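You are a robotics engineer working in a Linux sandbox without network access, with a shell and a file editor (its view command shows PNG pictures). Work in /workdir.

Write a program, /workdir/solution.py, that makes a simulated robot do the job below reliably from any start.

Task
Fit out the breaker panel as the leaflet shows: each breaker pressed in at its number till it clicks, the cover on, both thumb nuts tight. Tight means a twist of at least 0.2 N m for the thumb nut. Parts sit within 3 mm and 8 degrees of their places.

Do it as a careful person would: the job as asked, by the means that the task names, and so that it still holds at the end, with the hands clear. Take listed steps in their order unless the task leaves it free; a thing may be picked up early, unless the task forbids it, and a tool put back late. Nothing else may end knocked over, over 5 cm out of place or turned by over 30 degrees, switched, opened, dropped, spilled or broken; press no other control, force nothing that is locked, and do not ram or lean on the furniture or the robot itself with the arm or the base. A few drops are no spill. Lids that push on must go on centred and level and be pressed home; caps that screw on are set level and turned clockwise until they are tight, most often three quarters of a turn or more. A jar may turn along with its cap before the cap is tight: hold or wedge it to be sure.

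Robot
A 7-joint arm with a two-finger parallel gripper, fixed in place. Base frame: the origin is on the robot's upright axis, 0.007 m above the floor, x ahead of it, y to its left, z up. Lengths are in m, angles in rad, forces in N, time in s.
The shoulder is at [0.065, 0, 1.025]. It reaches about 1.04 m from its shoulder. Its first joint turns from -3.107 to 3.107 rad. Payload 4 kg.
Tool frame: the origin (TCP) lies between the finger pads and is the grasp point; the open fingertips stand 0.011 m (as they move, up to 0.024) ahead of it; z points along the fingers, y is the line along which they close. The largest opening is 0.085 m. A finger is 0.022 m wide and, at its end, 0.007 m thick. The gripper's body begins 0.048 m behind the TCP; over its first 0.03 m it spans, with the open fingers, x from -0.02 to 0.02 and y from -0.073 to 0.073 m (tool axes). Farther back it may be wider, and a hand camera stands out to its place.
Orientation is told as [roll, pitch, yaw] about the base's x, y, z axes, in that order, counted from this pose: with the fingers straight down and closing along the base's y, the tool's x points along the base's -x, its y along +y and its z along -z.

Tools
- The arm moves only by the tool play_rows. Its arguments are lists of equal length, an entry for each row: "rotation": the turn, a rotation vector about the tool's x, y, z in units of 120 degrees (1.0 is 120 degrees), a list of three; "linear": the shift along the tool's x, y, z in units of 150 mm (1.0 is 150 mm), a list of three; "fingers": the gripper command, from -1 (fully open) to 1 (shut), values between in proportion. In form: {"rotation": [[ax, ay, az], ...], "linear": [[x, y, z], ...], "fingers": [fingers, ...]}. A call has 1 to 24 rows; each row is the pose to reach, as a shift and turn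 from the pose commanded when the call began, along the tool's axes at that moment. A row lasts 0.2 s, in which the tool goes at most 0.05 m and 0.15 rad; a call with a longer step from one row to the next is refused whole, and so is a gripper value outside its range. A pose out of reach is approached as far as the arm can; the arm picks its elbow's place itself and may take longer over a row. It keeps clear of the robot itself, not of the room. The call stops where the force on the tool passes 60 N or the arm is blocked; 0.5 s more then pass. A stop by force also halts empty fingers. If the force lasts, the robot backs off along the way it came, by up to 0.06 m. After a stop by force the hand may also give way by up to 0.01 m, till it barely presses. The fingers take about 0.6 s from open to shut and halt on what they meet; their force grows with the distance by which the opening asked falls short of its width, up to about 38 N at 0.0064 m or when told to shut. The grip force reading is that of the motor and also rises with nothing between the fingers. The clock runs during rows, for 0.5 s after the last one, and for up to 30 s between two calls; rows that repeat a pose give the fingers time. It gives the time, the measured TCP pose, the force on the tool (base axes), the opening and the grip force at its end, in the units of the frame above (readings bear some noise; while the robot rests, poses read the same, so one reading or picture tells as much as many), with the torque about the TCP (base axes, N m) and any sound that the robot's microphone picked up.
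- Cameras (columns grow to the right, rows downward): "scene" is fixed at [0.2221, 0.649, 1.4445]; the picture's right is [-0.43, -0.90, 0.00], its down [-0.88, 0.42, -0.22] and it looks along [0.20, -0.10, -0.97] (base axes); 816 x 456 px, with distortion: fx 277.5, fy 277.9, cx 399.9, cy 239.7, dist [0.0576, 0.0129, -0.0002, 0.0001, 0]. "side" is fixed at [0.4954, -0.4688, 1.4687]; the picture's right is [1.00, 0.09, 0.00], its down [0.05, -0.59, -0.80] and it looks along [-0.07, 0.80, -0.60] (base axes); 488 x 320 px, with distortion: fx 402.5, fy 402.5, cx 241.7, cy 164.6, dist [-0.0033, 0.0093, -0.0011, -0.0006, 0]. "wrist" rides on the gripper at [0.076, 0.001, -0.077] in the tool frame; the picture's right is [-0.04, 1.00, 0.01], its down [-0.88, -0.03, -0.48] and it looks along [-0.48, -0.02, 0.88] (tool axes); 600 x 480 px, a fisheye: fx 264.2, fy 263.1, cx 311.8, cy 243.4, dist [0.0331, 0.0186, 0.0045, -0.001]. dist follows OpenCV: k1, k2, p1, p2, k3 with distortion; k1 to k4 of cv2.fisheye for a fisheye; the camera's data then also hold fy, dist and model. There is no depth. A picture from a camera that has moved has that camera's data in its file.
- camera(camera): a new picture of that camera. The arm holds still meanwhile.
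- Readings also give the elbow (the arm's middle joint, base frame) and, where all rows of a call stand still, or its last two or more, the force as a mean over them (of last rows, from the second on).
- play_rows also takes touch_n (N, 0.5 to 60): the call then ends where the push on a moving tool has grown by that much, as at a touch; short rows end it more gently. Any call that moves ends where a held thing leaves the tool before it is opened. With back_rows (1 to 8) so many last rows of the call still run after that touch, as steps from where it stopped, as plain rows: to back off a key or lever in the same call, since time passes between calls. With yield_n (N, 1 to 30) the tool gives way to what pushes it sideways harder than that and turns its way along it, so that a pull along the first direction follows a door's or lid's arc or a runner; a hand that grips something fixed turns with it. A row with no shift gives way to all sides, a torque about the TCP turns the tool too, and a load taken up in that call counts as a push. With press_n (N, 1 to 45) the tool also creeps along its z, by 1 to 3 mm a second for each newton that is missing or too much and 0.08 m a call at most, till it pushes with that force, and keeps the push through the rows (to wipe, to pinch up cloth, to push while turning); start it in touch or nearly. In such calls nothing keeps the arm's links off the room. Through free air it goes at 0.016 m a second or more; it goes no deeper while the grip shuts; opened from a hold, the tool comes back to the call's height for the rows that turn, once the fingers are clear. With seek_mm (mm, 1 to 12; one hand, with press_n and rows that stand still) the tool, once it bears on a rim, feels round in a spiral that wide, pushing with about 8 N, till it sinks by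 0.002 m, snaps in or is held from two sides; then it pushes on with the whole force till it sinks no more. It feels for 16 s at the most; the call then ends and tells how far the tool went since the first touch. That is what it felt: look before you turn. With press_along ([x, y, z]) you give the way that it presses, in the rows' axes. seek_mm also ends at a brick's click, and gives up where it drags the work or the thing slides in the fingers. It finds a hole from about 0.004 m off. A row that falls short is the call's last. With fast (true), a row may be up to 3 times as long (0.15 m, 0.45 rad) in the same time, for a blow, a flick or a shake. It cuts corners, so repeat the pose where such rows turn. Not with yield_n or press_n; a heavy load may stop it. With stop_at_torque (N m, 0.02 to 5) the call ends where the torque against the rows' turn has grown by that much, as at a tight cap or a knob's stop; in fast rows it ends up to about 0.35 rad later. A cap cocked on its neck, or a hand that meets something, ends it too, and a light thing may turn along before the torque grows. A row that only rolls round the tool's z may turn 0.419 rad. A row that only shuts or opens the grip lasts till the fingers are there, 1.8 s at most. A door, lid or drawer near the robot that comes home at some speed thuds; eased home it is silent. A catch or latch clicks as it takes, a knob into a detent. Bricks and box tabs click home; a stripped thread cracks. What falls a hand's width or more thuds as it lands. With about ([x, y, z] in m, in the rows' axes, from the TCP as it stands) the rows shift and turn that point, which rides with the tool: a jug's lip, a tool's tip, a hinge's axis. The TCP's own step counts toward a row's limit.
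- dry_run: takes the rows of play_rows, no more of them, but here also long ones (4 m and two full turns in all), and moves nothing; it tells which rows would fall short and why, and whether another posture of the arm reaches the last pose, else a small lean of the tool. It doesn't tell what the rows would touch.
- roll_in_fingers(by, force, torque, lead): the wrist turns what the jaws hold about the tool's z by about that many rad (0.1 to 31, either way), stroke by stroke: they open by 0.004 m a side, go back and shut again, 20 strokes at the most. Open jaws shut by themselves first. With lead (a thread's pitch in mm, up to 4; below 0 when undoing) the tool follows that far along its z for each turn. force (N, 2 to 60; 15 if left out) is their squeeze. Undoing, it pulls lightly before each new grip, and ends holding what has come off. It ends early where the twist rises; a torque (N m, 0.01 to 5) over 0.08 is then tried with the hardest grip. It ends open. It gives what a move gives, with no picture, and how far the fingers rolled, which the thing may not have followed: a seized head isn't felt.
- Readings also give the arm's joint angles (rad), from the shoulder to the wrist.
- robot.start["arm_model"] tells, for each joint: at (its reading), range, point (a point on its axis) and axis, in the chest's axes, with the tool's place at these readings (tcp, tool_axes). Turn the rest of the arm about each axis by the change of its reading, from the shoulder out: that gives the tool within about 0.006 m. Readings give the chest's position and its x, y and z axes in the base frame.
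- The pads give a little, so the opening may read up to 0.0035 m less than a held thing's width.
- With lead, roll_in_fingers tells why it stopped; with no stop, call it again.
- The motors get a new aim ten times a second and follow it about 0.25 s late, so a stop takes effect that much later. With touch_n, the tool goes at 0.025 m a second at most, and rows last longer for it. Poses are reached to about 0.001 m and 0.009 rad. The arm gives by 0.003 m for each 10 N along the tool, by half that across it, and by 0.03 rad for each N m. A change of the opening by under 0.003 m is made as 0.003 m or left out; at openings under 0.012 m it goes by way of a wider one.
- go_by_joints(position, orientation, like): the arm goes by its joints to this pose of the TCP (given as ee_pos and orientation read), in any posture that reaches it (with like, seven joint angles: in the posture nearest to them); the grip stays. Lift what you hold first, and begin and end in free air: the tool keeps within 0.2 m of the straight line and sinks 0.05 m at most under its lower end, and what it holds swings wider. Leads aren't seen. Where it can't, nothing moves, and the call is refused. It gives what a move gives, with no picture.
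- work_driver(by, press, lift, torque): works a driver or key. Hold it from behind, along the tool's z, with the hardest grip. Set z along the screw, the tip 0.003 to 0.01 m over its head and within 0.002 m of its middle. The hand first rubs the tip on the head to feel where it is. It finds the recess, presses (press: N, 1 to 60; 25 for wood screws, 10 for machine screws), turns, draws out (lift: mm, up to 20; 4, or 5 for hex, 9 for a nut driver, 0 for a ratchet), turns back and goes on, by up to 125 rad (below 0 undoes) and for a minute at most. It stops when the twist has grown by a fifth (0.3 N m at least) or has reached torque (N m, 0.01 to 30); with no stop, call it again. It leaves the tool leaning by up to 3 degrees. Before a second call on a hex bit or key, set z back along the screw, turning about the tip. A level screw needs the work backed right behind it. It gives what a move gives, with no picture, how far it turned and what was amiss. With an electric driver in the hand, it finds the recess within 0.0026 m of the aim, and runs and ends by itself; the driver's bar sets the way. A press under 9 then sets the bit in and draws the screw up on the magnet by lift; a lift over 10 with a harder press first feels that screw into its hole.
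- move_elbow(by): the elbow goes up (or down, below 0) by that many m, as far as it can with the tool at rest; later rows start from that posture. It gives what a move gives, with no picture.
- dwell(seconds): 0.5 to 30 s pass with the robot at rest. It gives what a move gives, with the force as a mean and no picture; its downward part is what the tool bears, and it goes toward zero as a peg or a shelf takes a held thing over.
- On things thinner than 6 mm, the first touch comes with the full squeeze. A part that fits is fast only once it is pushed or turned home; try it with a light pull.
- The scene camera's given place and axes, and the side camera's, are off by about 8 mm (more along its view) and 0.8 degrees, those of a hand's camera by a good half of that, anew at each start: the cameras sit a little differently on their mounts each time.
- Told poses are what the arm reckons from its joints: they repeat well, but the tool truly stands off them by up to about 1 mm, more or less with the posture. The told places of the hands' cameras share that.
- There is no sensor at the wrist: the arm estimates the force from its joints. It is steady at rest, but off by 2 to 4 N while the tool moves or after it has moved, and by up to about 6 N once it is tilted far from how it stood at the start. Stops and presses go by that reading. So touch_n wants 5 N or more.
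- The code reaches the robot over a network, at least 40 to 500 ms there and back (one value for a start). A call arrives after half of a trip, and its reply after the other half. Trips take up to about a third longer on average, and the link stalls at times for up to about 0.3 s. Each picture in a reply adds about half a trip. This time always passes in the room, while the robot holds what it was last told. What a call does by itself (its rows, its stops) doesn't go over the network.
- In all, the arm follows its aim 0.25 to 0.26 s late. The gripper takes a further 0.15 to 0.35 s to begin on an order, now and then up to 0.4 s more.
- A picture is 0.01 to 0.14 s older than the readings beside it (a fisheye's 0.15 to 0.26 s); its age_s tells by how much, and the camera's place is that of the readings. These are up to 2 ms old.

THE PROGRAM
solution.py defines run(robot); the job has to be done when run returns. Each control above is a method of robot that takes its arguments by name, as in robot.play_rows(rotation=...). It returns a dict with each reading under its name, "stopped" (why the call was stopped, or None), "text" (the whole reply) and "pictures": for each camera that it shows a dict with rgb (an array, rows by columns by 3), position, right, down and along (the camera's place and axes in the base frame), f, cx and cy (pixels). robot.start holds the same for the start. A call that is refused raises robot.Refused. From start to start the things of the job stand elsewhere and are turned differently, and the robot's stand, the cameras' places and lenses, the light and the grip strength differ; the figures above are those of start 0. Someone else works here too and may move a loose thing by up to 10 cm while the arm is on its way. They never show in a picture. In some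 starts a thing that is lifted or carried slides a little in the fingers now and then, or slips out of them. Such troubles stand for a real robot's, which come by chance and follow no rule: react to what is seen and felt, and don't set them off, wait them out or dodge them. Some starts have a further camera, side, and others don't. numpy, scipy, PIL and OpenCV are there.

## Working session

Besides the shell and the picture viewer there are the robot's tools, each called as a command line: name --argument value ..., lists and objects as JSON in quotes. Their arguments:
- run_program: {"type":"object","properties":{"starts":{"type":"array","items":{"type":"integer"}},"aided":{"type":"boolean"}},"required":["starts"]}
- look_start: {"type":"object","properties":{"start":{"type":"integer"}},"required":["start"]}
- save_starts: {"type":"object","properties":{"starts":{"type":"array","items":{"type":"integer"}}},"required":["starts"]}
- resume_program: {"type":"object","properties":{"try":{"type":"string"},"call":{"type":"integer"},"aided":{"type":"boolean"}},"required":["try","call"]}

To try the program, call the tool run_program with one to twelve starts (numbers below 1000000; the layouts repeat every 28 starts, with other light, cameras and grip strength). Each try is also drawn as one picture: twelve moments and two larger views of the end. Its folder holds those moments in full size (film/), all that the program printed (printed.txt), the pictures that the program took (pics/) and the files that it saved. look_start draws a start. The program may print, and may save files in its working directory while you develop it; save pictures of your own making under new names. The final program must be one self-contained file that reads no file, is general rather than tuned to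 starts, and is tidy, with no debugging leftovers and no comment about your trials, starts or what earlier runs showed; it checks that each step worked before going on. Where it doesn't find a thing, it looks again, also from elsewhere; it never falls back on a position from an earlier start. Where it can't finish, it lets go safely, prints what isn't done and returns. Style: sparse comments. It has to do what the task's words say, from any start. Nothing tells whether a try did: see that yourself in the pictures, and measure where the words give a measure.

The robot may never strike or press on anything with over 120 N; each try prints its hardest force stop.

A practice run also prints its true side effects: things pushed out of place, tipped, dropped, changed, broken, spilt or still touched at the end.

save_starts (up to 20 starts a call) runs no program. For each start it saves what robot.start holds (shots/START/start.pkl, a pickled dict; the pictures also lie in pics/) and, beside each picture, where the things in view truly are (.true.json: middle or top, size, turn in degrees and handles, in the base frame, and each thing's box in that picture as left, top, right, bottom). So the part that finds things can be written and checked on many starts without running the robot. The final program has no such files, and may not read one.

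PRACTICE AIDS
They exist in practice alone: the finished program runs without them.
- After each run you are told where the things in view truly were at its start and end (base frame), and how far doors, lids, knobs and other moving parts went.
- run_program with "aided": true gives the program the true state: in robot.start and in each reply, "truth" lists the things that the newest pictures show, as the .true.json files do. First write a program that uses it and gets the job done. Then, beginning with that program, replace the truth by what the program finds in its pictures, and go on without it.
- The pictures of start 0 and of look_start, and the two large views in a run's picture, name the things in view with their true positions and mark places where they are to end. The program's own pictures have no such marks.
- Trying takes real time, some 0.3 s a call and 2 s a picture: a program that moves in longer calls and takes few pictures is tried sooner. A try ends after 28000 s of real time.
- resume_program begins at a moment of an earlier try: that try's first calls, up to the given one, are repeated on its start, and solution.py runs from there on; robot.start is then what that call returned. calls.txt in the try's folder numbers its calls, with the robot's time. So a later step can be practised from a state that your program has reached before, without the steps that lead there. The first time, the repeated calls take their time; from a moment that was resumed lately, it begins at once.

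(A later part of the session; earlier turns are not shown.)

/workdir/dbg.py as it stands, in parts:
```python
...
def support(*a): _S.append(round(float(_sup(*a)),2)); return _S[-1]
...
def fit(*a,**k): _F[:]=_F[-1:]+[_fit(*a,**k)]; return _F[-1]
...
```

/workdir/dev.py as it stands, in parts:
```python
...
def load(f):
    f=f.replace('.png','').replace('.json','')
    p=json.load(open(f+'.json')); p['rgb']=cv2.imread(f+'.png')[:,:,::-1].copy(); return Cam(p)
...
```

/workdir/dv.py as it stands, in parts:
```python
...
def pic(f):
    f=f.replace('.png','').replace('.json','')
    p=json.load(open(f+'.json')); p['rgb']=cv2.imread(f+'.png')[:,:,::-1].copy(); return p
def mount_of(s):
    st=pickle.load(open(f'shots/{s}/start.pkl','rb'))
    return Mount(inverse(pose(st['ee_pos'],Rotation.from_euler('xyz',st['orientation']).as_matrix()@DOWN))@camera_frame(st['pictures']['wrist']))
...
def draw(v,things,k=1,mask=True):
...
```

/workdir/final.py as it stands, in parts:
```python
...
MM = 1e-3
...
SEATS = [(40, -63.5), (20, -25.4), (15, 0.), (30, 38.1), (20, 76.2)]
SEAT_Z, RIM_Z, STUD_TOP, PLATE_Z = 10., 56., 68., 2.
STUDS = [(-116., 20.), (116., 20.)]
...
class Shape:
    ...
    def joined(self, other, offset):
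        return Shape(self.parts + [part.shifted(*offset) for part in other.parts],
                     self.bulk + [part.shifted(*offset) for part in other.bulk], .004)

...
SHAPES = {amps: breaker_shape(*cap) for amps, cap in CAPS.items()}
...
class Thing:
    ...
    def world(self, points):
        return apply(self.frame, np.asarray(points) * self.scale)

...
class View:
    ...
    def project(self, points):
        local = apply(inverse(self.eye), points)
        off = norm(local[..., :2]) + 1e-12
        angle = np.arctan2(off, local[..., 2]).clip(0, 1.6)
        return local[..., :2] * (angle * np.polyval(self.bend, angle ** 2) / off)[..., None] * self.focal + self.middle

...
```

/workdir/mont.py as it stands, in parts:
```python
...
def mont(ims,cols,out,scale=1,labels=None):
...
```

```bash
cd /workdir && cat p/e_plan.py p/f_job.py; cat dbg.py mk.sh dv.py
```

```text
# ---------------------------------------------------------------- planning

Grip = collections.namedtuple('Grip', 'cost frame width opening')
LOOK_HEIGHT, LIFT_HEIGHT = .075, .03
LEANS = np.radians([0, 12, -12, 24, -24, 36, -36, 45, -45, 54, -54])

# Ways to hold a part: cost, closing axis, width, middle, and a plane that the fingertips stay beyond.
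BY_CAP = (0, Y, 42, (0, 0, 52), (Z, 45.5))
BREAKER_HOLDS = [BY_CAP, (.6, Y, 74, (0, 0, 28), (Z, 12)),
                 (.7, Z, 44, (0, 28, 22), (Y, 23)), (.9, Z, 45, (0, -28, 22.5), (-Y, 23))]
COVER_HOLDS = [(.3 * k, Y, 12, (0, y, 8), (Z, 3.5)) for k, y in enumerate(HANDLES)]
NUT_HOLDS = [(0, turn(Z * k * np.pi / 8) @ X, 27, (0, 0, 8), (Z, 4)) for k in range(8)]


def holds_of(kind):
    if kind in CAPS:
        return BREAKER_HOLDS + [(.4, X, 2 * CAPS[kind][1] + .6, (0, 0, 36), (Z, 12))]
    return COVER_HOLDS if kind == 'cover' else NUT_HOLDS


def gap(movers, things):
    """The least distance between two sets of things, up to 0.04 m."""
    points = np.concatenate([mover.world(mover.shape.skin[:, :3]) for mover in movers])
    radii, least = np.concatenate([mover.shape.skin[:, 3] for mover in movers]), .04
    for thing in things:
        near = np.flatnonzero(((points - thing.centre) ** 2).sum(1) < (thing.radius + .046) ** 2)
        if len(near):
            local = apply(inverse(thing.frame), points[near]) / thing.scale
            for part in thing.shape.bulk:
                outside = norm(local - local.clip(part.low, part.high)) * thing.scale
                least = min(least, (outside - radii[near]).min())
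    return least


def lowest(movers):
    return min((mover.world(mover.shape.skin[:, :3])[:, 2] - mover.shape.skin[:, 3]).min() for mover in movers)


def hand_at(frame, opening, closing_to=None):
    reach = tip_ahead(closing_to) - tip_ahead(opening) if closing_to else 0
    return Thing('hand', frame @ pose(Z * reach), shape=hand_shape(round(opening / MM)))


def grips(thing, holds, leans):
    """Tool poses, in the thing's frame, that take it as it lies."""
    up, scale = thing.frame[2, :3], thing.scale * MM
    floor = (thing.shape.points @ up).min() * thing.scale + .003
    for (cost, axis, width, middle, (fence, limit)), lean, sign in itertools.product(holds, leans, (1, -1)):
        along, width = turn(axis * lean) @ unit(axis * (axis @ up) - up), width * scale
        if abs(axis @ up) > .5 or along @ fence > .02:
            continue
        axes = np.c_[np.cross(sign * axis, along), sign * axis, along]
        for extra, depth in ((0, .01), (.1, .004), (.4, -.003)):
            tip = np.multiply(middle, scale) + along * depth
            for normal, least in ((fence, limit * scale), (up, floor)):
                tip += normal * max(0, least + .011 * abs(normal @ axes[:, 0]) - normal @ tip)
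            frame = pose(tip - along * tip_ahead(width), axes)
            if gap([hand_at(thing.frame @ frame, width + .004, width)], [thing]) > 0:
                yield Grip(cost + extra, frame, width, None)
            if thing.kind not in CAPS or along @ fence < -.9:
                break


def raised(polar, height):
    """A polar pose at another height, drawn in as far as the arm's reach asks."""
    polar = np.r_[polar[:2], height, polar[3:]]
    while norm(wrist_of(from_polar(*polar))) > .73 and polar[1] > .3:
        polar[1] -= .004
    return polar


class Planner:
    """Chooses grips, places to set things down and paths, clear of the given things."""

    def __init__(self, things, table, ground):
        self.things, self.table, self.ground = things, table, ground

    def usable(self, thing, grip):
        """The grip with its opening and full cost for the thing as it lies, or None."""
        frame = thing.frame @ grip.frame
        effort = max(strain(frame), strain(moved(frame, Z * LOOK_HEIGHT)))
        if effort >= 1:
            return None
        found = None
        for extra, spare, margin in ((.9, .009, .0015), (.3, .014, .004), (0, .022, .008)):
            opening = min(WIDEST, grip.width + spare)
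            hand = [hand_at(frame, opening, grip.width)]
            if lowest(hand) < self.table + .0015 or gap(hand, self.things) < margin:
                break
            found = grip._replace(cost=grip.cost + extra + effort, opening=opening)
        return found

    def picks(self, thing, holds, leans):
        found = filter(None, (self.usable(thing, grip) for grip in grips(thing, holds, leans)))
        return sorted(found, key=lambda grip: grip.cost)

    def route(self, start, goal, opening=WIDEST, load=None):
        """Up, across and down again, as low as there is room; load is a thing in the tool's frame."""
        a, b = to_polar(start), to_polar(goal)
        for via_middle, rise, wind in itertools.product((False, True), (0, .025, .05, .08, .12, .17), (0, 1, -1)):
            end = b + [0, 0, 0, wind * 2 * np.pi, 0, 0]
            if abs(end[3] - a[3]) > 6.2:
                continue
            keys = [raised(key, max(a[2], b[2]) + rise) for key in (a, end)]
            if via_middle:
                keys[1:1] = [np.r_[key[0], np.clip(key[1], .46, .56), key[2:4], 0, 0] for key in keys]
            across = [from_polar(*keys[0])] + sweep(keys)
            if max(map(strain, across)) < max(1.1, strain(start) + .1) and \
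                    all(self.free(frame, opening, load) for frame in across):
                return sweep([a, *keys, end])
        return None

    def free(self, frame, opening, load):
        movers = [hand_at(frame, opening)] + ([load.at(frame @ load.frame)] if load else [])
        return lowest(movers) > self.table + .012 and all(
            gap(movers, [thing]) > (.02 if thing.kind == 'leaflet' else .012) for thing in self.things)

    def spots(self, thing):
        """Free places on the table, with the cost of carrying the thing there."""
        found = []
        for shift in itertools.product(np.arange(-.48, .49, .03), repeat=2):
            spot = np.r_[thing.centre[:2] + shift, self.table]
            pin = Thing('pin', pose(spot), shape=SHAPES['nut'])
            if .33 < norm(spot[:2] - SHOULDER[:2]) < .8 and \
                    cv2.pointPolygonTest(self.ground, spot[:2].tolist(), True) > .03 and gap([pin], self.things) > .02:
                found.append((4 * norm(np.array(shift)), spot))
        return sorted(found, key=lambda entry: entry[0])[:60]

    def transfer(self, start, thing, picks, targets, onward=None):
        """The cheapest (cost, grip, target) that takes the thing to one of the (cost, target) pairs.

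        onward gives the cost of what has to follow from a target, or None where nothing can.
        """
        if start is not None:
            picks = [grip for grip in picks if self.route(start, moved(thing.frame @ grip.frame, Z * LOOK_HEIGHT))]
        best, bound = None, np.inf
        for base, target in sorted(targets, key=lambda entry: entry[0]) if picks else ():
            if base + picks[0].cost >= bound:
                break
            base += .15 * norm(turn_of(target.frame[:3, :3] @ thing.frame[:3, :3].T))
            later = functools.cache(lambda: onward(target) if onward else 0)
            for grip in picks:
                placed = base + grip.cost < bound and self.usable(target, grip)
                if not placed or base + placed.cost >= bound:
                    continue
                if later() is None:
                    break
                ends = (moved(end.frame @ grip.frame, Z * LIFT_HEIGHT) for end in (thing, target))
                cost = base + placed.cost + later()
                if cost < bound and (start is None or self.route(*ends, grip.width, thing.at(inverse(grip.frame)))):
                    best, bound = (cost, grip._replace(opening=min(grip.opening, placed.opening)), target), cost - .15
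        return best

    def fitting_picks(self, thing):
        """Grips from which the thing can go straight to its place."""
        if thing.frame[2, 2] < .9:
            return []
        if thing.kind == 'cover':
            return [grip._replace(cost=grip.cost + 2 * norm(grip.frame[:2, 2]))
                    for grip in self.picks(thing, COVER_HOLDS, LEANS[:5])]
        return self.picks(thing, [BY_CAP] if thing.kind in CAPS else NUT_HOLDS, [0])

    def stand_up(self, start, thing, spots):
        """Set the thing down upright where it can be taken for fitting."""
        def onward(target):
            return min((grip.cost for grip in self.fitting_picks(target)), default=None)

        picks = [grip for grip in self.picks(thing, holds_of(thing.kind), LEANS)
                 if grip.frame[2, 2] < -.55 and lowest([hand_at(grip.frame, grip.width)]) > .002]
        targets = ((cost, target) for cost, spot in spots for target in spun(thing, spot, 16))
        return self.transfer(start, thing, picks[:8], targets, onward)

    def shift(self, start, thing, spots):
        """Set the thing down as it lies, where it can be stood up."""
        def onward(target):
            plan = self.stand_up(None, target, [(0, np.r_[target.centre[:2], self.table])])
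            return plan and plan[0]

        face = max((UPRIGHT, *SIDES, *ENDS), key=lambda face: face[2] @ thing.frame[2, :3])
        targets = ((cost, target) for cost, spot in spots for target in spun(thing, spot, 16, [face]))
        return self.transfer(start, thing, self.picks(thing, holds_of(thing.kind), LEANS)[:8], targets, onward)

    def regrip(self, start, thing):
        spots = self.spots(thing)
        direct = self.stand_up(start, thing, spots)
        if direct and direct[0] < 2.2:
            return direct
        indirect = self.shift(start, thing, spots)
        return indirect if indirect and (not direct or indirect[0] + .5 < direct[0]) else direct


# ---------------------------------------------------------------- the job

ATTEMPTS = 8
CAMERA_RIGHT = -np.pi / 2
NUDGES = np.array([(0, 0, 0), (0, 0, 0), (1, 0, 0), (0, 1, 0), (0, -1, 0), (-1, 0, 0),
                   (1, 1, 0), (1, -1, 0), (-1, 1, 0), (-1, -1, 0)]) * 1.2 * MM


def name_of(kind):
    return f'{kind} A breaker' if kind in CAPS else kind


def apart(a, b):
    """The most that any corner lies apart between two poses of a thing."""
    return norm(a.centre - b.centre) if a.kind == 'nut' else norm(a.outline - b.outline).max()


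class Job:
    def __init__(self, robot):
        self.arm = Arm(robot)
        self.steps = [(amps, (x, 0, SEAT_Z)) for amps, x in SEATS] + [('cover', (0, 0, RIM_Z))]
        self.steps += [('nut', (*stud, RIM_Z + PLATE_Z)) for stud in STUDS]
        self.panel = self.ground = self.held = self.source = None
        self.leaflet, self.loose = [], []

    @property
    def table(self):
        return self.panel.frame[2, 3]

    def others(self, thing=None):
        return [self.panel, *self.leaflet, *(other for other in self.loose if other is not thing)]

    def planner(self, without=None):
        return Planner(self.others(without), self.table, self.ground)

    def place_of(self, offset, panel=None):
        panel = panel or self.panel
        return panel.frame @ pose(np.multiply(offset, MM * panel.scale))

    # ---- looking around

    def look_from(self, frame):
        self.arm.swing(frame)
        return self.arm.look()

    def measure_panel(self):
        """Find the panel, and from several sides its pose, its size and the camera's mount."""
        arm = self.arm
        start = to_polar(arm.frame)[0]
        for radius, step in itertools.product((.48, .58), (0, 1, 2, -1, -2)):
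            first = self.look_from(from_polar(start + step * np.copysign(.5, .3 - start), radius, 1.07, CAMERA_RIGHT))
            panel, views = find_panel(first), []
            if not panel:
                continue
            for roll, outward, sideways in ((-1, -.3, 0), (-1, .1, .45), (-1, 0, 0), (-1, .1, -.45),
                                            (0, .1, -.45), (0, .1, .45), (1, -.3, 0), (1, .15, 0)):
                choices = [arm.vantage(panel.centre, .24, roll * np.pi / 2, outward + more, sideways)
                           for more in np.arange(0, .6, .08)]
                views.append(self.look_from(min(choices, key=lambda frame: max(.5, strain(frame)))))
            panel = fit(views + [first], panel, slack=(.02, .02, .03, 0, 0, .1), reaches=(20, 14, 9, 6, 4, 3, 3),
                        calibrate=True)
            if support(views, panel) > .5:
                self.panel = panel
                return
            arm.mount.frame = arm.mount.told
        raise Setback('the panel was not found')

    def measure_leaflet(self):
        bearing, radius = to_polar(self.panel.frame)[:2]
        for beyond in (.12, .07):
            pair = [self.look_from(from_polar(bearing + side, radius + beyond, self.table + .33, 0, .3))
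                    for side in (-.04, .04)]
            leaflet = find_leaflet(*pair, self.panel)
            if leaflet:
                self.leaflet = [leaflet]
                return

    def survey(self):
        """Find the parts that are still to be fitted, from more places as long as any is missing."""
        wanted, bearing = collections.Counter(kind for kind, _ in self.steps), to_polar(self.panel.frame)[0]
        arc, views = np.linspace(-.7, 1., 6), []
        for thorough, radius, roll, offsets in ((False, .58, CAMERA_RIGHT, arc), (True, .5, -CAMERA_RIGHT, -arc),
                                                (True, .64, 0, arc - .15)):
            views += [self.look_from(from_polar(bearing + offset, radius, self.table + .31, roll, 1.5 * (radius - .5)))
                      for offset in offsets]
            self.loose = []
            for kinds in (list(CAPS), ['cover'], ['nut']):
                found = self.find(kinds[0], views, thorough) if any(wanted[kind] for kind in kinds) else []
                for kind in kinds:
                    self.loose += [thing for thing in found if thing.kind == kind][:wanted[kind]]
            if len(self.loose) == len(self.steps):
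                break
        if self.ground is None:
            feet = np.concatenate([thing.outline for thing in self.others()])
            self.ground = cv2.convexHull(feet[:, :2].astype(np.float32))

    def find(self, kind, views, thorough=False):
        if kind == 'cover':
            found = find_cover(views, self.panel, self.others())
        elif kind == 'nut':
            found = find_nuts(views, self.panel, self.others())
        else:
            found = find_breakers(views, self.panel, self.others(), (UPRIGHT, *SIDES, *ENDS[:2 * thorough]))
        return [thing for _, thing in found]

    # ---- taking and carrying

    def travel(self, goal):
        arm = self.arm
        if not self.held:
            arm.jaws = WIDEST
        path = self.planner().route(arm.frame, goal, arm.opening if self.held else WIDEST, self.held)
        if not path:
            raise Setback('there is no free way')
        arm.follow(path)
        self.check_grip()

    def check_grip(self):
< truncated lines 310-315 >
...look(), self.others(thing)
        guesses = [thing]
        if thing.kind in CAPS:
            guesses.append(thing.at(thing.frame @ pose(rotation=turn(np.pi * Z))))
        score, seen = best_fit([view], guesses, others, reaches=(12, 7, 4, 3))
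        if score < .45:
            raise Setback(f'the {name_of(thing.kind)} is not where it was')
        return seen

    def pick(self, thing, grip):
        """Take the thing and lift it a little; False if a closer look asks for a new plan."""
        arm = self.arm
        self.travel(moved(thing.frame @ grip.frame, Z * LOOK_HEIGHT))
        planned, thing.frame = thing.at(thing.frame), self.close_look(thing).frame
        if thing.kind == 'nut':
            thing.frame = moved(planned.frame, thing.centre - planned.centre)
        if apart(thing, planned) > .005:
            return False
        goal = thing.frame @ grip.frame
        arm.set_jaws(grip.opening)
        arm.settle(moved(goal, Z * .045))
        if not arm.glide(goal, touch_n=12):
            raise Setback(f'the fingers met something beside the {name_of(thing.kind)}')
        arm.set_jaws(0)
        self.loose.remove(thing)
        self.held, self.source = thing.at(inverse(arm.frame) @ thing.frame), (arm.frame, grip)
        self.check_grip()
        view = arm.look()
        seen = fit([view], thing, self.others(), slack=(.002, .002, .0003, 0, 0, .03), reaches=(9, 5, 3, 3))
        if support([view], seen, self.others()) > .4:
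            self.held = seen.at(inverse(view.tool) @ seen.frame)
        arm.follow(between(arm.frame, moved(goal, Z * LIFT_HEIGHT), .012))
        self.check_grip()
        return True

    def remeasure(self, view):
        """See how the held thing sits in the fingers now."""
        self.check_grip()
        before = self.held.at(view.tool @ self.held.frame)
        slack = (.003, .003, .003, .05, .05, .02)
        near = fit([view], before, self.others(), slack=slack, reaches=(5, 3, 3))
        wide = fit([view], before, self.others(), slack=np.multiply(slack, 4), reaches=(26, 18, 12, 8, 5, 3, 3))
        score, seen = max(((support([view], thing, self.others()) + bonus, thing)
                           for bonus, thing in ((.05, near), (0, wide))), key=lambda entry: entry[0])
        if score < .35:
            raise Setback(f'the {name_of(before.kind)} has shifted in the fingers')
        if apart(seen, before) > .0015:
            self.held = seen.at(inverse(view.tool) @ seen.frame)

    def tool_for(self, place, above=0.):
        return moved(place, Z * above) @ inverse(self.held.frame)

    def release(self):
        arm = self.arm
        arm.set_jaws(self.source[1].opening)
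        self.held = None
        arm.glide(from_polar(*raised(to_polar(arm.aim), arm.aim[2, 3] + LOOK_HEIGHT)), .02)

    def set_down(self, target):
        arm = self.arm
        self.travel(self.tool_for(target.frame, LIFT_HEIGHT))
        self.remeasure(arm.look())
        arm.follow(between(arm.frame, self.tool_for(target.frame, .012), .012))
        arm.glide(self.tool_for(target.frame, -.0005), .005, touch_n=8)
        self.loose.append(target)
        self.release()

    def fetch(self, kind, place):
        """Get a part into the hand the way it is fitted, setting it down in between as often as that takes."""
        for _ in range(8):
            near = sorted((thing for thing in self.loose if thing.kind == kind),
                          key=lambda thing: norm(thing.centre - self.arm.frame[:3, 3]))
            plan = next(filter(None, (self.plan_for(thing, place) for thing in near)), None)
            if not plan:
                raise Setback(f'there is no way to take the {name_of(kind)}' if near else f'no {name_of(kind)} is seen')
            thing, grip, target = plan
            if self.pick(thing, grip):
                if not target:
                    return
                self.set_down(target)
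        raise Setback(f'the {name_of(kind)} does not stay as it is put')

    def plan_for(self, thing, place):
        planner, options = self.planner(thing), []
        for grip in planner.fitting_picks(thing):
            start, end = thing.frame @ grip.frame, place @ grip.frame
            roll = to_polar(start)[3]
            if thing.kind == 'nut':
                options.append((grip.cost + .1 * abs(roll), grip))
            elif strain(end) < 1:
                options.append((grip.cost + strain(end) + .1 * abs(roll - to_polar(end)[3]) - .3 * grip.frame[0, 0], grip))
        if options:
            return thing, min(options, key=lambda option: option[0])[1], None
        plan = planner.regrip(self.arm.frame, thing)
        return plan and (thing, *plan[1:])

    # ---- fitting

    def sight(self, views, offset):
        """The place on the panel as the pictures show it from this posture."""
        held = [self.held.at(view.tool @ self.held.frame) for view in views if self.held]
        slack = (.0003, .0003, .0002, 0, 0, .001)
        return self.place_of(offset, fit(views, self.panel, self.others()[1:] + held, slack=slack, reaches=(4, 3, 3)))

    def height_over(self, place):
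        return (self.arm.frame @ self.held.frame - place)[2, 3]

    def line_up(self, offset, above, shift):
        """Hold the part over its place, look at both, and correct the difference."""
        arm, shift = self.arm, self.panel.frame[:3, :3] @ shift
        arm.follow(between(arm.frame, self.tool_for(moved(self.place_of(offset), shift), above), .02))
        view = arm.look()
        self.remeasure(view)
        return self.sight([view], offset)

    def fit_breaker(self, offset):
        arm, axes, aside = self.arm, self.panel.frame[:3, :3], .004 * X
        self.travel(self.tool_for(moved(self.place_of(offset), axes @ aside), .09))
        place = self.line_up(offset, .09, aside)
        arm.settle(self.tool_for(moved(place, axes @ aside), .085))
        if not arm.glide(self.tool_for(moved(place, axes @ aside), .018), touch_n=10):
            raise Setback('the breaker met something over its seat')
        for nudge in NUDGES:
            place = moved(self.line_up(offset, .018, aside), axes @ nudge)
            arm.settle(self.tool_for(place, .016))
            clicked = self.press(place)
            arm.glide(self.tool_for(place, 0 if clicked else .018), .008)
            if clicked:
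                return self.release()
        raise Setback('the breaker does not click in')

    def press(self, place):
        """Push down harder step by step, until the breaker clicks or proves to stand on something."""
        arm = self.arm
        for depth in np.arange(-.012, .04, .004):
            arm.glide(self.tool_for(place, -depth), .005)
            height = self.height_over(place)
            if ('snap' in arm.heard or 'click' in arm.heard) and height < .004:
                return True
            self.check_grip()
            if arm.stopped or arm.force[2] > (10 if height > .004 else 48):
                return False
        return False

    def fit_cover(self, offset):
        arm, axes = self.arm, self.panel.frame[:3, :3]
        self.travel(self.tool_for(self.place_of(offset), .045))
        self.line_up(offset, .045, 0 * X)
        for nudge in NUDGES:
            place = moved(self.line_up(offset, .022, 0 * X), axes @ nudge)
            arm.settle(self.tool_for(place, .02))
            arm.glide(self.tool_for(place, -.001), .004, touch_n=7)
            view = arm.look()
            self.remeasure(view)
            if apart(self.held.at(view.tool @ self.held.frame), self.held.at(place)) < .005:
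                return self.release()
            arm.glide(moved(arm.aim, Z * .025), .008)
        raise Setback('the cover does not go down over the studs')

    def fit_nut(self, offset):
        arm = self.arm
        place, outward = self.place_of(offset), np.sign(offset[0])
        self.held = self.held.at(pose(self.held.frame[:3, 3], np.diag([outward, -outward, -1])))
        self.travel(self.tool_for(place, .04))
        place = self.line_up(offset, .02, 0 * X)
        arm.settle(self.tool_for(place, .014))
        arm.glide(self.tool_for(place, .006), .003)
        for _ in range(6):
            arm.note(arm.robot.roll_in_fingers(by=31, force=30, torque=.35, lead=1.))
            arm.aim = arm.frame
            if 'torque' in arm.stopped:
                break
        self.source = self.source[0], self.source[1]._replace(opening=arm.opening)
        self.release()

    def fit_next(self):
        kind, offset = self.steps[0]
        self.fetch(kind, self.place_of(offset))
        {'cover': self.fit_cover, 'nut': self.fit_nut}.get(kind, self.fit_breaker)(offset)
        self.panel.shape = self.panel.shape.joined(SHAPES[kind], offset)
        del self.steps[0]

    # ---- the whole

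    def clear_hand(self):
        """Put back what is held and rise."""
        arm = self.arm
        if self.held and arm.opening > .005:
            home = self.source[0]
            try:
                arm.glide(moved(arm.aim, Z * .02), .01)
                arm.follow(self.planner().route(arm.frame, moved(home, Z * LIFT_HEIGHT), arm.opening, self.held)
                           or [arm.frame])
            except Setback:
                pass
            arm.glide(moved(arm.aim, Z * (home - arm.aim)[2, 3]), .005, touch_n=6)
            self.source = home, self.source[1]._replace(opening=min(WIDEST, arm.opening + .015))
            self.release()
        self.held = None
        here = to_polar(arm.frame)
        arm.aim, high = arm.frame, raised(here, max(here[2], self.table + .2))
        arm.play(sweep([here, high]))
        arm.jaws = WIDEST
        arm.play(sweep([high, np.r_[here[0], .5, self.table + .31, np.clip(here[3], -2, 2), 0, 0]]))

    def run(self):
        self.measure_panel()
        self.measure_leaflet()
        self.survey()
        setbacks = 0
        while self.steps and setbacks < ATTEMPTS:
            try:
                if setbacks:
                    self.clear_hand()
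                    self.survey()
                self.fit_next()
                setbacks = 0
            except Setback as trouble:
                print(f'Trying again: {trouble}.')
                setbacks += 1
        self.clear_hand()


def run(robot):
    job = Job(robot)
    try:
        job.run()
    except (Setback, robot.Refused) as trouble:
        print(f'Giving up: {trouble}.')
    print('Not done: ' + ', '.join(name_of(kind) for kind, _ in job.steps) if job.steps else 'The panel is fitted out.')


# ---- development logging
import time as _time, traceback as _tb
np.set_printoptions(suppress=True, linewidth=200, precision=3)
_J=[None]; _LOG=[]; ATTEMPTS=3
def _log(*a):
    _LOG.append(' '.join(map(str,a))); open('log.txt','w').write('\n'.join(_LOG)+'\n')
def _d(a,b):
    m=inverse(b)@a; return np.r_[m[:3,3]*1e3,turn_of(m[:3,:3])*1e3].round(1)
class _Robot:
    def __init__(s,r): s._r=r; s.start=r.start; s.Refused=r.Refused; s.n=0; s.last={}; s.truth=[]
    def __getattr__(s,k):
        def f(**kw):
            s.n+=1; r=getattr(s._r,k)(**kw)
            if 'clock' in r and 'ee_pos' in r: s.last=r
            if r.get('stopped') or r.get('heard') or 'out of reach' in r.get('text','') or k=='roll_in_fingers':
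                _log(f'   #{s.n} {k}',{q:v for q,v in r.items() if q not in('text','orientation','gripper_force','elbow','chest position','chest axes','pictures','truth',"joints allow a turn about the tool's z of") and v is not None})
            return r
        return f
def _wrap(cls,name,after):
    f=getattr(cls,name)
    def g(self,*a,**k):
        j=_J[0]; held=j and j.held; t0=_time.process_time()
        try: r=f(self,*a,**k)
        except Setback as e: _log(f'#{j.arm.robot.n} SETBACK in {name}: {e}'); raise
        o=after(self,r,held,*a)
        dt=_time.process_time()-t0
        if o is not None: _log(f'#{j.arm.robot.n} t{j.arm.robot.last.get("clock",0):.0f} {name}',o,f'({dt:.0f}s)' if dt>4 else '')
        return r
    setattr(cls,name,g)
_S=[0]; _sup=support
def support(*a): _S.append(round(float(_sup(*a)),2)); return _S[-1]
def _w(s,r,h):
    import pickle
    if len(s.steps)==8: pickle.dump([(t.kind,t.frame,t.scale,[(p.low,p.high) for p in t.shape.parts]) for t in s.others()],open('world.pkl','wb'))
    return [(t.kind,t.centre.round(3).tolist(),round(float(t.frame[2,2]),1)) for t in s.loose+s.leaflet]
_wrap(Job,'measure_panel',lambda s,r,h:(s.panel.frame[:3,3].round(4).tolist(),round(float(np.arctan2(s.panel.frame[1,0],s.panel.frame[0,0])),4),round(float(s.panel.scale),4),_S[-1],_d(s.arm.mount.frame,s.arm.mount.told)))
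_wrap(Job,'survey',_w)
_wrap(Job,'close_look',lambda s,r,h,t:(t.kind,_S[-2:],_d(r.frame,t.frame)))
_wrap(Job,'pick',lambda s,r,h,t,g:r and (s.arm.opening,_S[-1],_d(s.held.frame,inverse(g.frame)),np.round(s.arm.robot.last['joint angles'],1)))
_wrap(Job,'plan_for',lambda s,r,h,t,p:r and (t.kind,round(r[1].cost,1),round(r[1].width,3),round(r[1].opening,3),to_polar(t.frame@r[1].frame).round(2),r[2] and (round(r[2].frame[2,2]),to_polar(r[2].frame@r[1].frame).round(2))))
_F=[]; _fit=fit
def fit(*a,**k): _F[:]=_F[-1:]+[_fit(*a,**k)]; return _F[-1]
_wrap(Job,'remeasure',lambda s,r,h,v:(_S[-2:],_d(_F[-2].frame,v.tool@h.frame),'' if s.held is h else ('TAKEN',_d(s.held.frame,h.frame))))
_wrap(Job,'sight',lambda s,r,h,v,o:_d(r,s.place_of(o)))
_wrap(Job,'press',lambda s,r,h,p:(r,s.arm.force,_d(s.arm.frame@s.held.frame,p)))
_wrap(Arm,'settle',lambda s,r,h,g:_d(s.frame,g) if h else None)
def run(robot):
    t0=_time.time(); job=_J[0]=Job(_Robot(robot))
    try: job.run()
    except Exception: print(_tb.format_exc()[-700:])
    print('LEFT',[k for k,_ in job.steps],f'{_time.time()-t0:.0f}s')
cd /workdir; cat p/*.py > final.py; cat final.py dbg.py > solution.py; python -c "import solution"
import sys,json,glob,os,pickle,time
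from mont import mont
from tr import truth
for f in sorted(glob.glob('/workdir/p/[a-y]_*.py')): exec(compile(open(f).read(),f,'exec'))
np.set_printoptions(precision=4,suppress=True,linewidth=170)
def pic(f):
    f=f.replace('.png','').replace('.json','')
    p=json.load(open(f+'.json')); p['rgb']=cv2.imread(f+'.png')[:,:,::-1].copy(); return p
def mount_of(s):
    st=pickle.load(open(f'shots/{s}/start.pkl','rb'))
    return Mount(inverse(pose(st['ee_pos'],Rotation.from_euler('xyz',st['orientation']).as_matrix()@DOWN))@camera_frame(st['pictures']['wrist']))
def views_of(d,s):
    m=mount_of(s); return [View(pic(f),m,.085) for f in sorted(glob.glob(d+'/pics/*_wrist.png'))]
def draw(v,things,k=1,mask=True):
    im=v.rgb[:,:,::-1].astype(np.uint8).copy()
    if mask: im[v.clear==0,0]=130
    im=cv2.resize(im,None,fx=k,fy=k,interpolation=cv2.INTER_CUBIC)
    for t in things:
        P,n,o=trace(v,t,[u for u in things if u is not t],3)
        for u,e in zip(v.project(P),o):
            x,y=np.round((u+.5)*k-.5).astype(int); im[y:y+1+(k>1),x:x+1+(k>1)]=(0,255,0) if abs(e)<1.2 else (0,0,255)
    return im
def yaw(T): return np.arctan2(T[1,0],T[0,0])
```

```bash
cd /workdir && sed -n 112,130p p/f_job.py; ls runs | tail -5; ls runs/010_start15 runs/010_start15/film; ls runs/010_start15/pics | tail -30; tail -22 runs/010_start15/log.txt | cut -c1-900
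```

```text
        path = self.planner().route(arm.frame, goal, arm.opening if self.held else WIDEST, self.held)
        if not path:
            raise Setback('there is no free way')
        arm.follow(path)
        self.check_grip()

    def check_grip(self):
        if self.held and abs(self.arm.opening + .001 - self.source[1].width) > .004:
            raise Setback(f'the {name_of(self.held.kind)} is not in the fingers as it should be')

    def close_look(self, thing):
        """The thing's pose from where the hand is now."""
        view, others = self.arm.look(), self.others(thing)
        guesses = [thing]
        if thing.kind in CAPS:
            guesses.append(thing.at(thing.frame @ pose(rotation=turn(np.pi * Z))))
        score, seen = best_fit([view], guesses, others, reaches=(12, 7, 4, 3))
        if score < .45:
            raise Setback(f'the {name_of(thing.kind)} is not where it was')
009_start26
009_start34
009_start35
010_start15
010_start24
runs/010_start15:
calls.txt
film
film.png
log.txt
pics
printed.txt
solution.py
world.pkl

runs/010_start15/film:
00_0s.png
01_29s.png
02_66s.png
03_125s.png
04_163s.png
05_207s.png
06_278s.png
07_350s.png
08_433s.png
09_538s.png
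10_710s.png
11_870s.png
351_wrist.json
351_wrist.png
358_wrist.json
358_wrist.png
375_wrist.json
375_wrist.png
383_wrist.json
383_wrist.png
388_wrist.json
388_wrist.png
390_wrist.json
390_wrist.png
395_wrist.json
395_wrist.png
398_wrist.json
398_wrist.png
403_wrist.json
403_wrist.png
408_wrist.json
408_wrist.png
415_wrist.json
415_wrist.png
419_wrist.json
419_wrist.png
434_wrist.json
434_wrist.png
439_wrist.json
439_wrist.png
443_wrist.json
443_wrist.png
#373 t730 pick (0.0248, 0.0, array([-0.2,  0.7,  0. , -4.9,  0.7,  5. ]), array([ 0.5,  0.6, -0.4,  2.1,  0.4,  0.5, -0.3])) 
#376 t736 remeasure ([0.45, 0.64], array([ 0.1, -0.2,  0.4,  3.5,  0.9, -0.1]), ('TAKEN', array([-2.3,  0.7,  9.1, 17.2, -0.5, -4.3]))) 
#376 t736 sight [-0.1  0.  -0.   0.   0.   0.4] 
#379 t740 settle [ 0.9  1.3 -5.2 -0.1  3.5 -0.9] 
   #381 roll_in_fingers {'stopped': 'the grip shut on nothing', 'clock': 767.4, 'ee_pos': [0.2804, 0.4853, 0.8284], 'contact_force': [-0.8, 0.9, -0.1], 'mean force': [-0.83, 1.0, -0.18], 'ft_torque': [-0.07, -0.2, 0.02], 'opening': 0.0, 'joint angles': [1.004, 0.78, -0.234, 1.457, 0.188, 0.949, -0.419], 'fingers rolled': 4.712, 'strokes': 2}
   #382 roll_in_fingers {'stopped': 'the jaws are shut, and hold nothing', 'clock': 769.9, 'ee_pos': [0.2804, 0.4853, 0.8284], 'contact_force': [-0.8, 0.9, -0.2], 'mean force': [-0.85, 0.98, -0.18], 'ft_torque': [-0.08, -0.18, 0.03], 'opening': 0.0, 'joint angles': [1.004, 0.78, -0.234, 1.457, 0.188, 0.949, -0.419], 'fingers rolled': 0.0, 'strokes': 0}
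   #383 roll_in_fingers {'stopped': 'the jaws are shut, and hold nothing', 'clock': 772.3, 'ee_pos': [0.2804, 0.4853, 0.8284], 'contact_force': [-0.8, 1.0, -0.1], 'mean force': [-0.82, 1.0, -0.12], 'ft_torque': [-0.08, -0.18, 0.03], 'opening': 0.0, 'joint angles': [1.004, 0.78, -0.234, 1.457, 0.188, 0.949, -0.419], 'fingers rolled': 0.0, 'strokes': 0}
   #384 roll_in_fingers {'stopped': 'the jaws are shut, and hold nothing', 'clock': 774.8, 'ee_pos': [0.2804, 0.4853, 0.8284], 'contact_force': [-0.8, 1.0, -0.1], 'mean force': [-0.79, 1.03, -0.1], 'ft_torque': [-0.08, -0.16, 0.01], 'opening': 0.0, 'joint angles': [1.004, 0.78, -0.234, 1.457, 0.188, 0.949, -0.419], 'fingers rolled': 0.0, 'strokes': 0}
   #385 roll_in_fingers {'stopped': 'the jaws are shut, and hold nothing', 'clock': 777.2, 'ee_pos': [0.2804, 0.4853, 0.8284], 'contact_force': [-0.8, 1.0, -0.1], 'mean force': [-0.85, 1.04, -0.13], 'ft_torque': [-0.09, -0.19, 0.0], 'opening': 0.0, 'joint angles': [1.004, 0.78, -0.234, 1.457, 0.188, 0.949, -0.419], 'fingers rolled': 0.0, 'strokes': 0}
   #386 roll_in_fingers {'stopped': 'the jaws are shut, and hold nothing', 'clock': 779.6, 'ee_pos': [0.2804, 0.4853, 0.8284], 'contact_force': [-0.8, 1.0, -0.2], 'mean force': [-0.84, 1.01, -0.11], 'ft_torque': [-0.08, -0.18, 0.01], 'opening': 0.0, 'joint angles': [1.004, 0.78, -0.234, 1.457, 0.188, 0.949, -0.419], 'fingers rolled': 0.0, 'strokes': 0}
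#388 t783 plan_for ('nut', np.float64(0.0), np.float64(0.025), np.float64(0.047), array([ 0.17,  0.46,  0.76, -0.21,  0.  ,  0.  ]), None) 
#390 t787 close_look ('nut', [0.64, 0.84], array([ -0.6,   0.4,   0. ,   0. ,   0. , -29.8])) 
#396 t799 pick (0.0248, 0.68, array([-1.9, -0.4, -0.1,  1.8,  0.8,  0.1]), array([ 0.2,  0.7,  0. ,  1.8, -0. ,  0.7, -0.2])) 
#399 t804 remeasure ([0.63, 0.62], array([ 0.2, -0.1,  0.3, -2.4, -1.7, -0.1]), '') 
#399 t804 sight [ 0.1 -0.  -0.   0.   0.  -0. ] 
#402 t809 settle [ 0.7  0.5  0.7 -5.   0.  -1. ] 
   #404 roll_in_fingers {'stopped': 'the grip shut on nothing', 'clock': 832.0, 'ee_pos': [0.4475, 0.3332, 0.8316], 'contact_force': [0.1, 0.8, 0.0], 'mean force': [0.01, 0.8, -0.1], 'ft_torque': [-0.06, 0.07, 0.08], 'opening': 0.0157, 'joint angles': [0.67, 0.712, -0.079, 1.562, 0.087, 0.88, -0.445], 'fingers rolled': 2.094, 'strokes': 2}
   #405 roll_in_fingers {'stopped': 'the grip shut on nothing', 'clock': 853.9, 'ee_pos': [0.4417, 0.3381, 0.835], 'contact_force': [-0.4, 1.0, 0.0], 'mean force': [-0.48, 0.94, -0.03], 'ft_torque': [-0.03, 0.01, 0.01], 'opening': 0.0, 'joint angles': [0.703, 0.703, -0.061, 1.566, 0.087, 0.885, -0.461], 'fingers rolled': 3.142, 'strokes': 2}
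   #406 roll_in_fingers {'stopped': 'the jaws are shut, and hold nothing', 'clock': 856.3, 'ee_pos': [0.4417, 0.3381, 0.835], 'contact_force': [-0.4, 1.0, 0.0], 'mean force': [-0.48, 0.98, -0.06], 'ft_torque': [-0.03, 0.02, 0.0], 'opening': 0.0, 'joint angles': [0.703, 0.703, -0.061, 1.566, 0.087, 0.885, -0.461], 'fingers rolled': 0.0, 'strokes': 0}
   #407 roll_in_fingers {'stopped': 'the jaws are shut, and hold nothing', 'clock': 858.8, 'ee_pos': [0.4417, 0.3381, 0.835], 'contact_force': [-0.4, 1.0, -0.1], 'mean force': [-0.43, 0.97, -0.07], 'ft_torque': [-0.02, 0.01, 0.01], 'opening': 0.0, 'joint angles': [0.703, 0.703, -0.061, 1.566, 0.087, 0.885, -0.461], 'fingers rolled': 0.0, 'strokes': 0}
   #408 roll_in_fingers {'stopped': 'the jaws are shut, and hold nothing', 'clock': 861.2, 'ee_pos': [0.4417, 0.3381, 0.835], 'contact_force': [-0.5, 0.9, 0.0], 'mean force': [-0.45, 0.97, -0.07], 'ft_torque': [-0.03, 0.0, 0.02], 'opening': 0.0, 'joint angles': [0.703, 0.703, -0.061, 1.566, 0.087, 0.885, -0.461], 'fingers rolled': 0.0, 'strokes': 0}
   #409 roll_in_fingers {'stopped': 'the jaws are shut, and hold nothing', 'clock': 863.7, 'ee_pos': [0.4417, 0.3381, 0.835], 'contact_force': [-0.5, 0.9, -0.1], 'mean force': [-0.49, 0.97, -0.09], 'ft_torque': [-0.03, 0.0, 0.0], 'opening': 0.0, 'joint angles': [0.703, 0.703, -0.061, 1.566, 0.087, 0.885, -0.461], 'fingers rolled': 0.0, 'strokes': 0}
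```

```bash
cd /workdir && tail -60 runs/010_start15/calls.txt | cut -c1-220
```

```text
354 699.1 s play_rows
355 700.4 s play_rows
356 700.9 s camera
357 702.6 s play_rows
358 704.0 s play_rows
359 705.3 s play_rows
360 707.5 s play_rows
361 707.9 s camera
362 710.0 s play_rows
363 711.7 s play_rows
364 716.0 s play_rows
365 716.5 s camera
366 718.7 s play_rows
367 720.3 s play_rows
368 721.6 s play_rows
369 723.0 s play_rows
370 725.7 s play_rows
371 727.7 s play_rows
372 728.1 s camera
373 730.1 s play_rows
374 734.3 s play_rows
375 735.7 s play_rows
376 736.1 s camera
377 737.8 s play_rows
378 739.1 s play_rows
379 740.5 s play_rows
380 742.1 s play_rows
381 767.4 s roll_in_fingers
382 769.9 s roll_in_fingers
383 772.3 s roll_in_fingers
384 774.8 s roll_in_fingers
385 777.2 s roll_in_fingers
386 779.6 s roll_in_fingers
387 781.0 s play_rows
388 782.8 s play_rows
389 787.4 s play_rows
390 787.8 s camera
391 790.0 s play_rows
392 791.6 s play_rows
393 794.4 s play_rows
394 796.5 s play_rows
395 797.0 s camera
396 799.1 s play_rows
397 802.5 s play_rows
398 804.0 s play_rows
399 804.5 s camera
400 806.2 s play_rows
401 807.5 s play_rows
402 808.9 s play_rows
403 810.4 s play_rows
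404 832.0 s roll_in_fingers
405 853.9 s roll_in_fingers
406 856.3 s roll_in_fingers
407 858.8 s roll_in_fingers
408 861.2 s roll_in_fingers
409 863.7 s roll_in_fingers
410 865.0 s play_rows
411 866.8 s play_rows
412 868.0 s play_rows
413 869.9 s play_rows
```

```bash
cd /workdir && cat mont.py tr.py; python - <<'E'
import cv2,numpy as np
ims=[cv2.imread(f'runs/010_start15/pics/{n}_wrist.png')[120:440,100:520] for n in (408,415,419,434,439,443)]
cv2.imwrite('v/n1.png',np.vstack([np.hstack(ims[:3]),np.hstack(ims[3:])]))
E
```

```text
import sys,cv2,numpy as np
def mont(ims,cols,out,scale=1,labels=None):
    ims=[cv2.imread(i) if isinstance(i,str) else i for i in ims]
    if scale!=1: ims=[cv2.resize(i,None,fx=scale,fy=scale,interpolation=cv2.INTER_CUBIC if scale>1 else cv2.INTER_AREA) for i in ims]
    h=max(i.shape[0] for i in ims);w=max(i.shape[1] for i in ims)
    rows=(len(ims)+cols-1)//cols
    M=np.zeros((rows*h,cols*w,3),np.uint8)
    for k,i in enumerate(ims):
        if i.ndim==2:i=cv2.cvtColor(i,cv2.COLOR_GRAY2BGR)
        i=i.copy()
        if labels: cv2.putText(i,str(labels[k]),(3,16),0,0.55,(0,255,255),2)
        M[k//cols*h:k//cols*h+i.shape[0],k%cols*w:k%cols*w+i.shape[1]]=i
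    cv2.imwrite(out,M)
if __name__=='__main__':
    mont(sys.argv[4:],int(sys.argv[2]),sys.argv[1],float(sys.argv[3]))
import json,glob
def truth(i):
    T={}
    for f in glob.glob(f'shots/{i}/pics/*.true.json'):
        for t in json.load(open(f))['things']:
            T[(t['name'],tuple(t['centre']))]=t
    return sorted(T.values(),key=lambda t:t['name'])
```

View /workdir/v/n1.png

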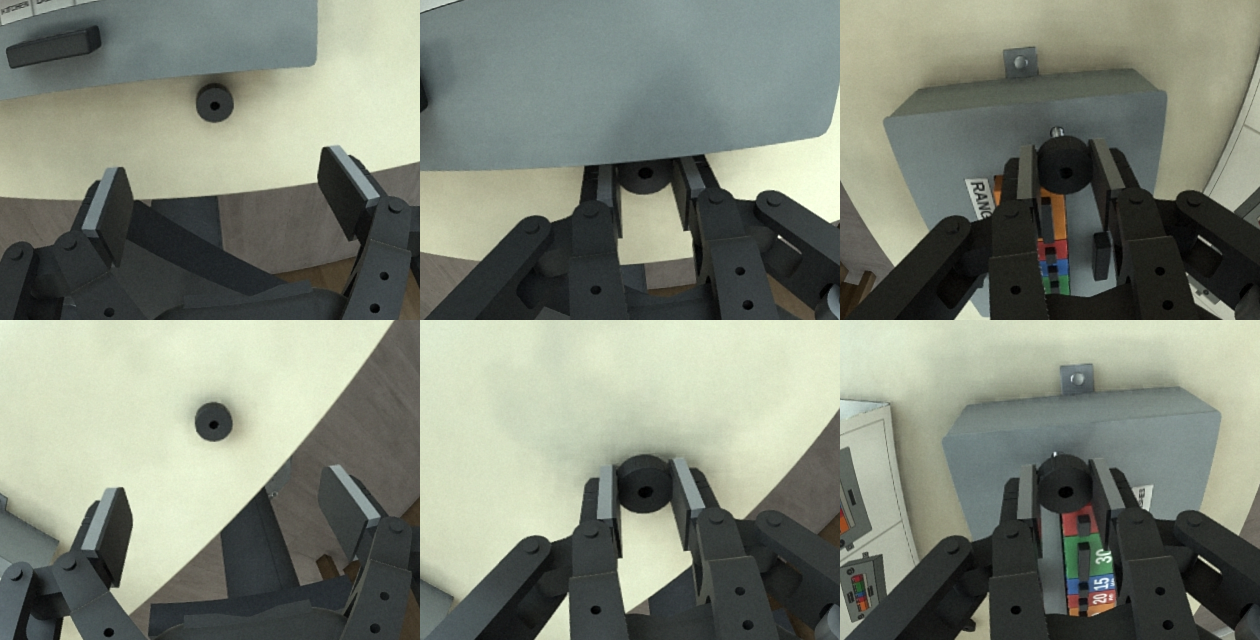

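```bash
cd /workdir && head -3 runs/010_start15/log.txt | cut -c1-700; cat runs/010_start15/printed.txt | tail; cat > t6.py <<'E'
from dv import *
d='runs/010_start15'
fs=sorted(glob.glob(d+'/pics/*_wrist.png'))
m=mount_of(15)
vs=[View(pic(f),m,.085) for f in fs[:11]]
print([os.path.basename(f) for f in fs[:12]])
w=pickle.load(open(d+'/world.pkl','rb'))
panel=Thing('panel',w[0][1],w[0][2])
panel=fit(vs[1:10],panel,slack=(.02, .02, .03, 0, 0, .1), reaches=(9, 6, 4, 3, 3),calibrate=True)
print(panel.frame,panel.scale,support(vs[1:10],panel))
pickle.dump((m.told,m.frame,panel.frame,panel.scale),open('v/c15.pkl','wb'))
ims=[]
for v in vs[2:10]:
    im=draw(v,[panel],5,False)
    for s in STUDS:
        u=(v.project(panel.world(np.array([*s,62])*MM))*5).astype(int)
        ims.append(np.pad(im,((100,100),(100,100),(0,0)))[u[1]+25:u[1]+175,u[0]+25:u[0]+175])
mont(ims,8,'v/a.png')
for amps,x in SEATS: panel.shape=panel.shape.joined(SHAPES[amps],(x,0,SEAT_Z))
panel.shape=panel.shape.joined(SHAPES['cover'],(0,0,RIM_Z))
ims=[]
for n in (419,443):
    v=View(pic(f'{d}/pics/{n}_wrist'),m,.025)
    ims.append(draw(v,[panel],4,False)[600:1300,950:1650])
mont(ims,2,'v/b.png')
E
python t6.py
```

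```text
#19 t40 measure_panel ([0.3483, 0.3975, 0.7356], -0.7136, 0.9406, 0.85, array([-0.8,  4.6,  5.3, -4.9,  6.1, -2.3])) 
#35 t69 survey [(40, [0.216, 0.606, 0.759], 0.0), (30, [0.094, 0.716, 0.759], 0.0), (20, [0.0, 0.549, 0.747], 0.0), (20, [0.156, 0.361, 0.747], 0.0), (15, [0.094, 0.463, 0.747], 0.0), ('cover', [0.743, 0.267, 0.745], 1.0), ('nut', [0.509, 0.078, 0.743], 1.0), ('nut', [0.331, 0.26, 0.743], 1.0), ('leaflet', [0.486, 0.639, 0.886], 1.0)] (11s)
#35 t69 plan_for (40, 0, np.float64(0.04), np.float64(0.062), array([1.33, 0.64, 0.77, 0.42, 0.  , 0.  ]), (0, array([1.35, 0.62, 0.77, 1.79, 0.  , 0.  ]))) (86s)
Trying again: the 20 A breaker is not in the fingers as it should be.
LEFT [] 994s
['000_wrist.png', '004_wrist.png', '007_wrist.png', '009_wrist.png', '012_wrist.png', '014_wrist.png', '017_wrist.png', '019_wrist.png', '022_wrist.png', '024_wrist.png', '027_wrist.png', '029_wrist.png']
[[ 0.756   0.6546  0.      0.3483]
 [-0.6546  0.756   0.      0.3975]
 [ 0.      0.      1.      0.7356]
 [ 0.      0.      0.      1.    ]] 0.940516246864126 0.8220188157270293
```

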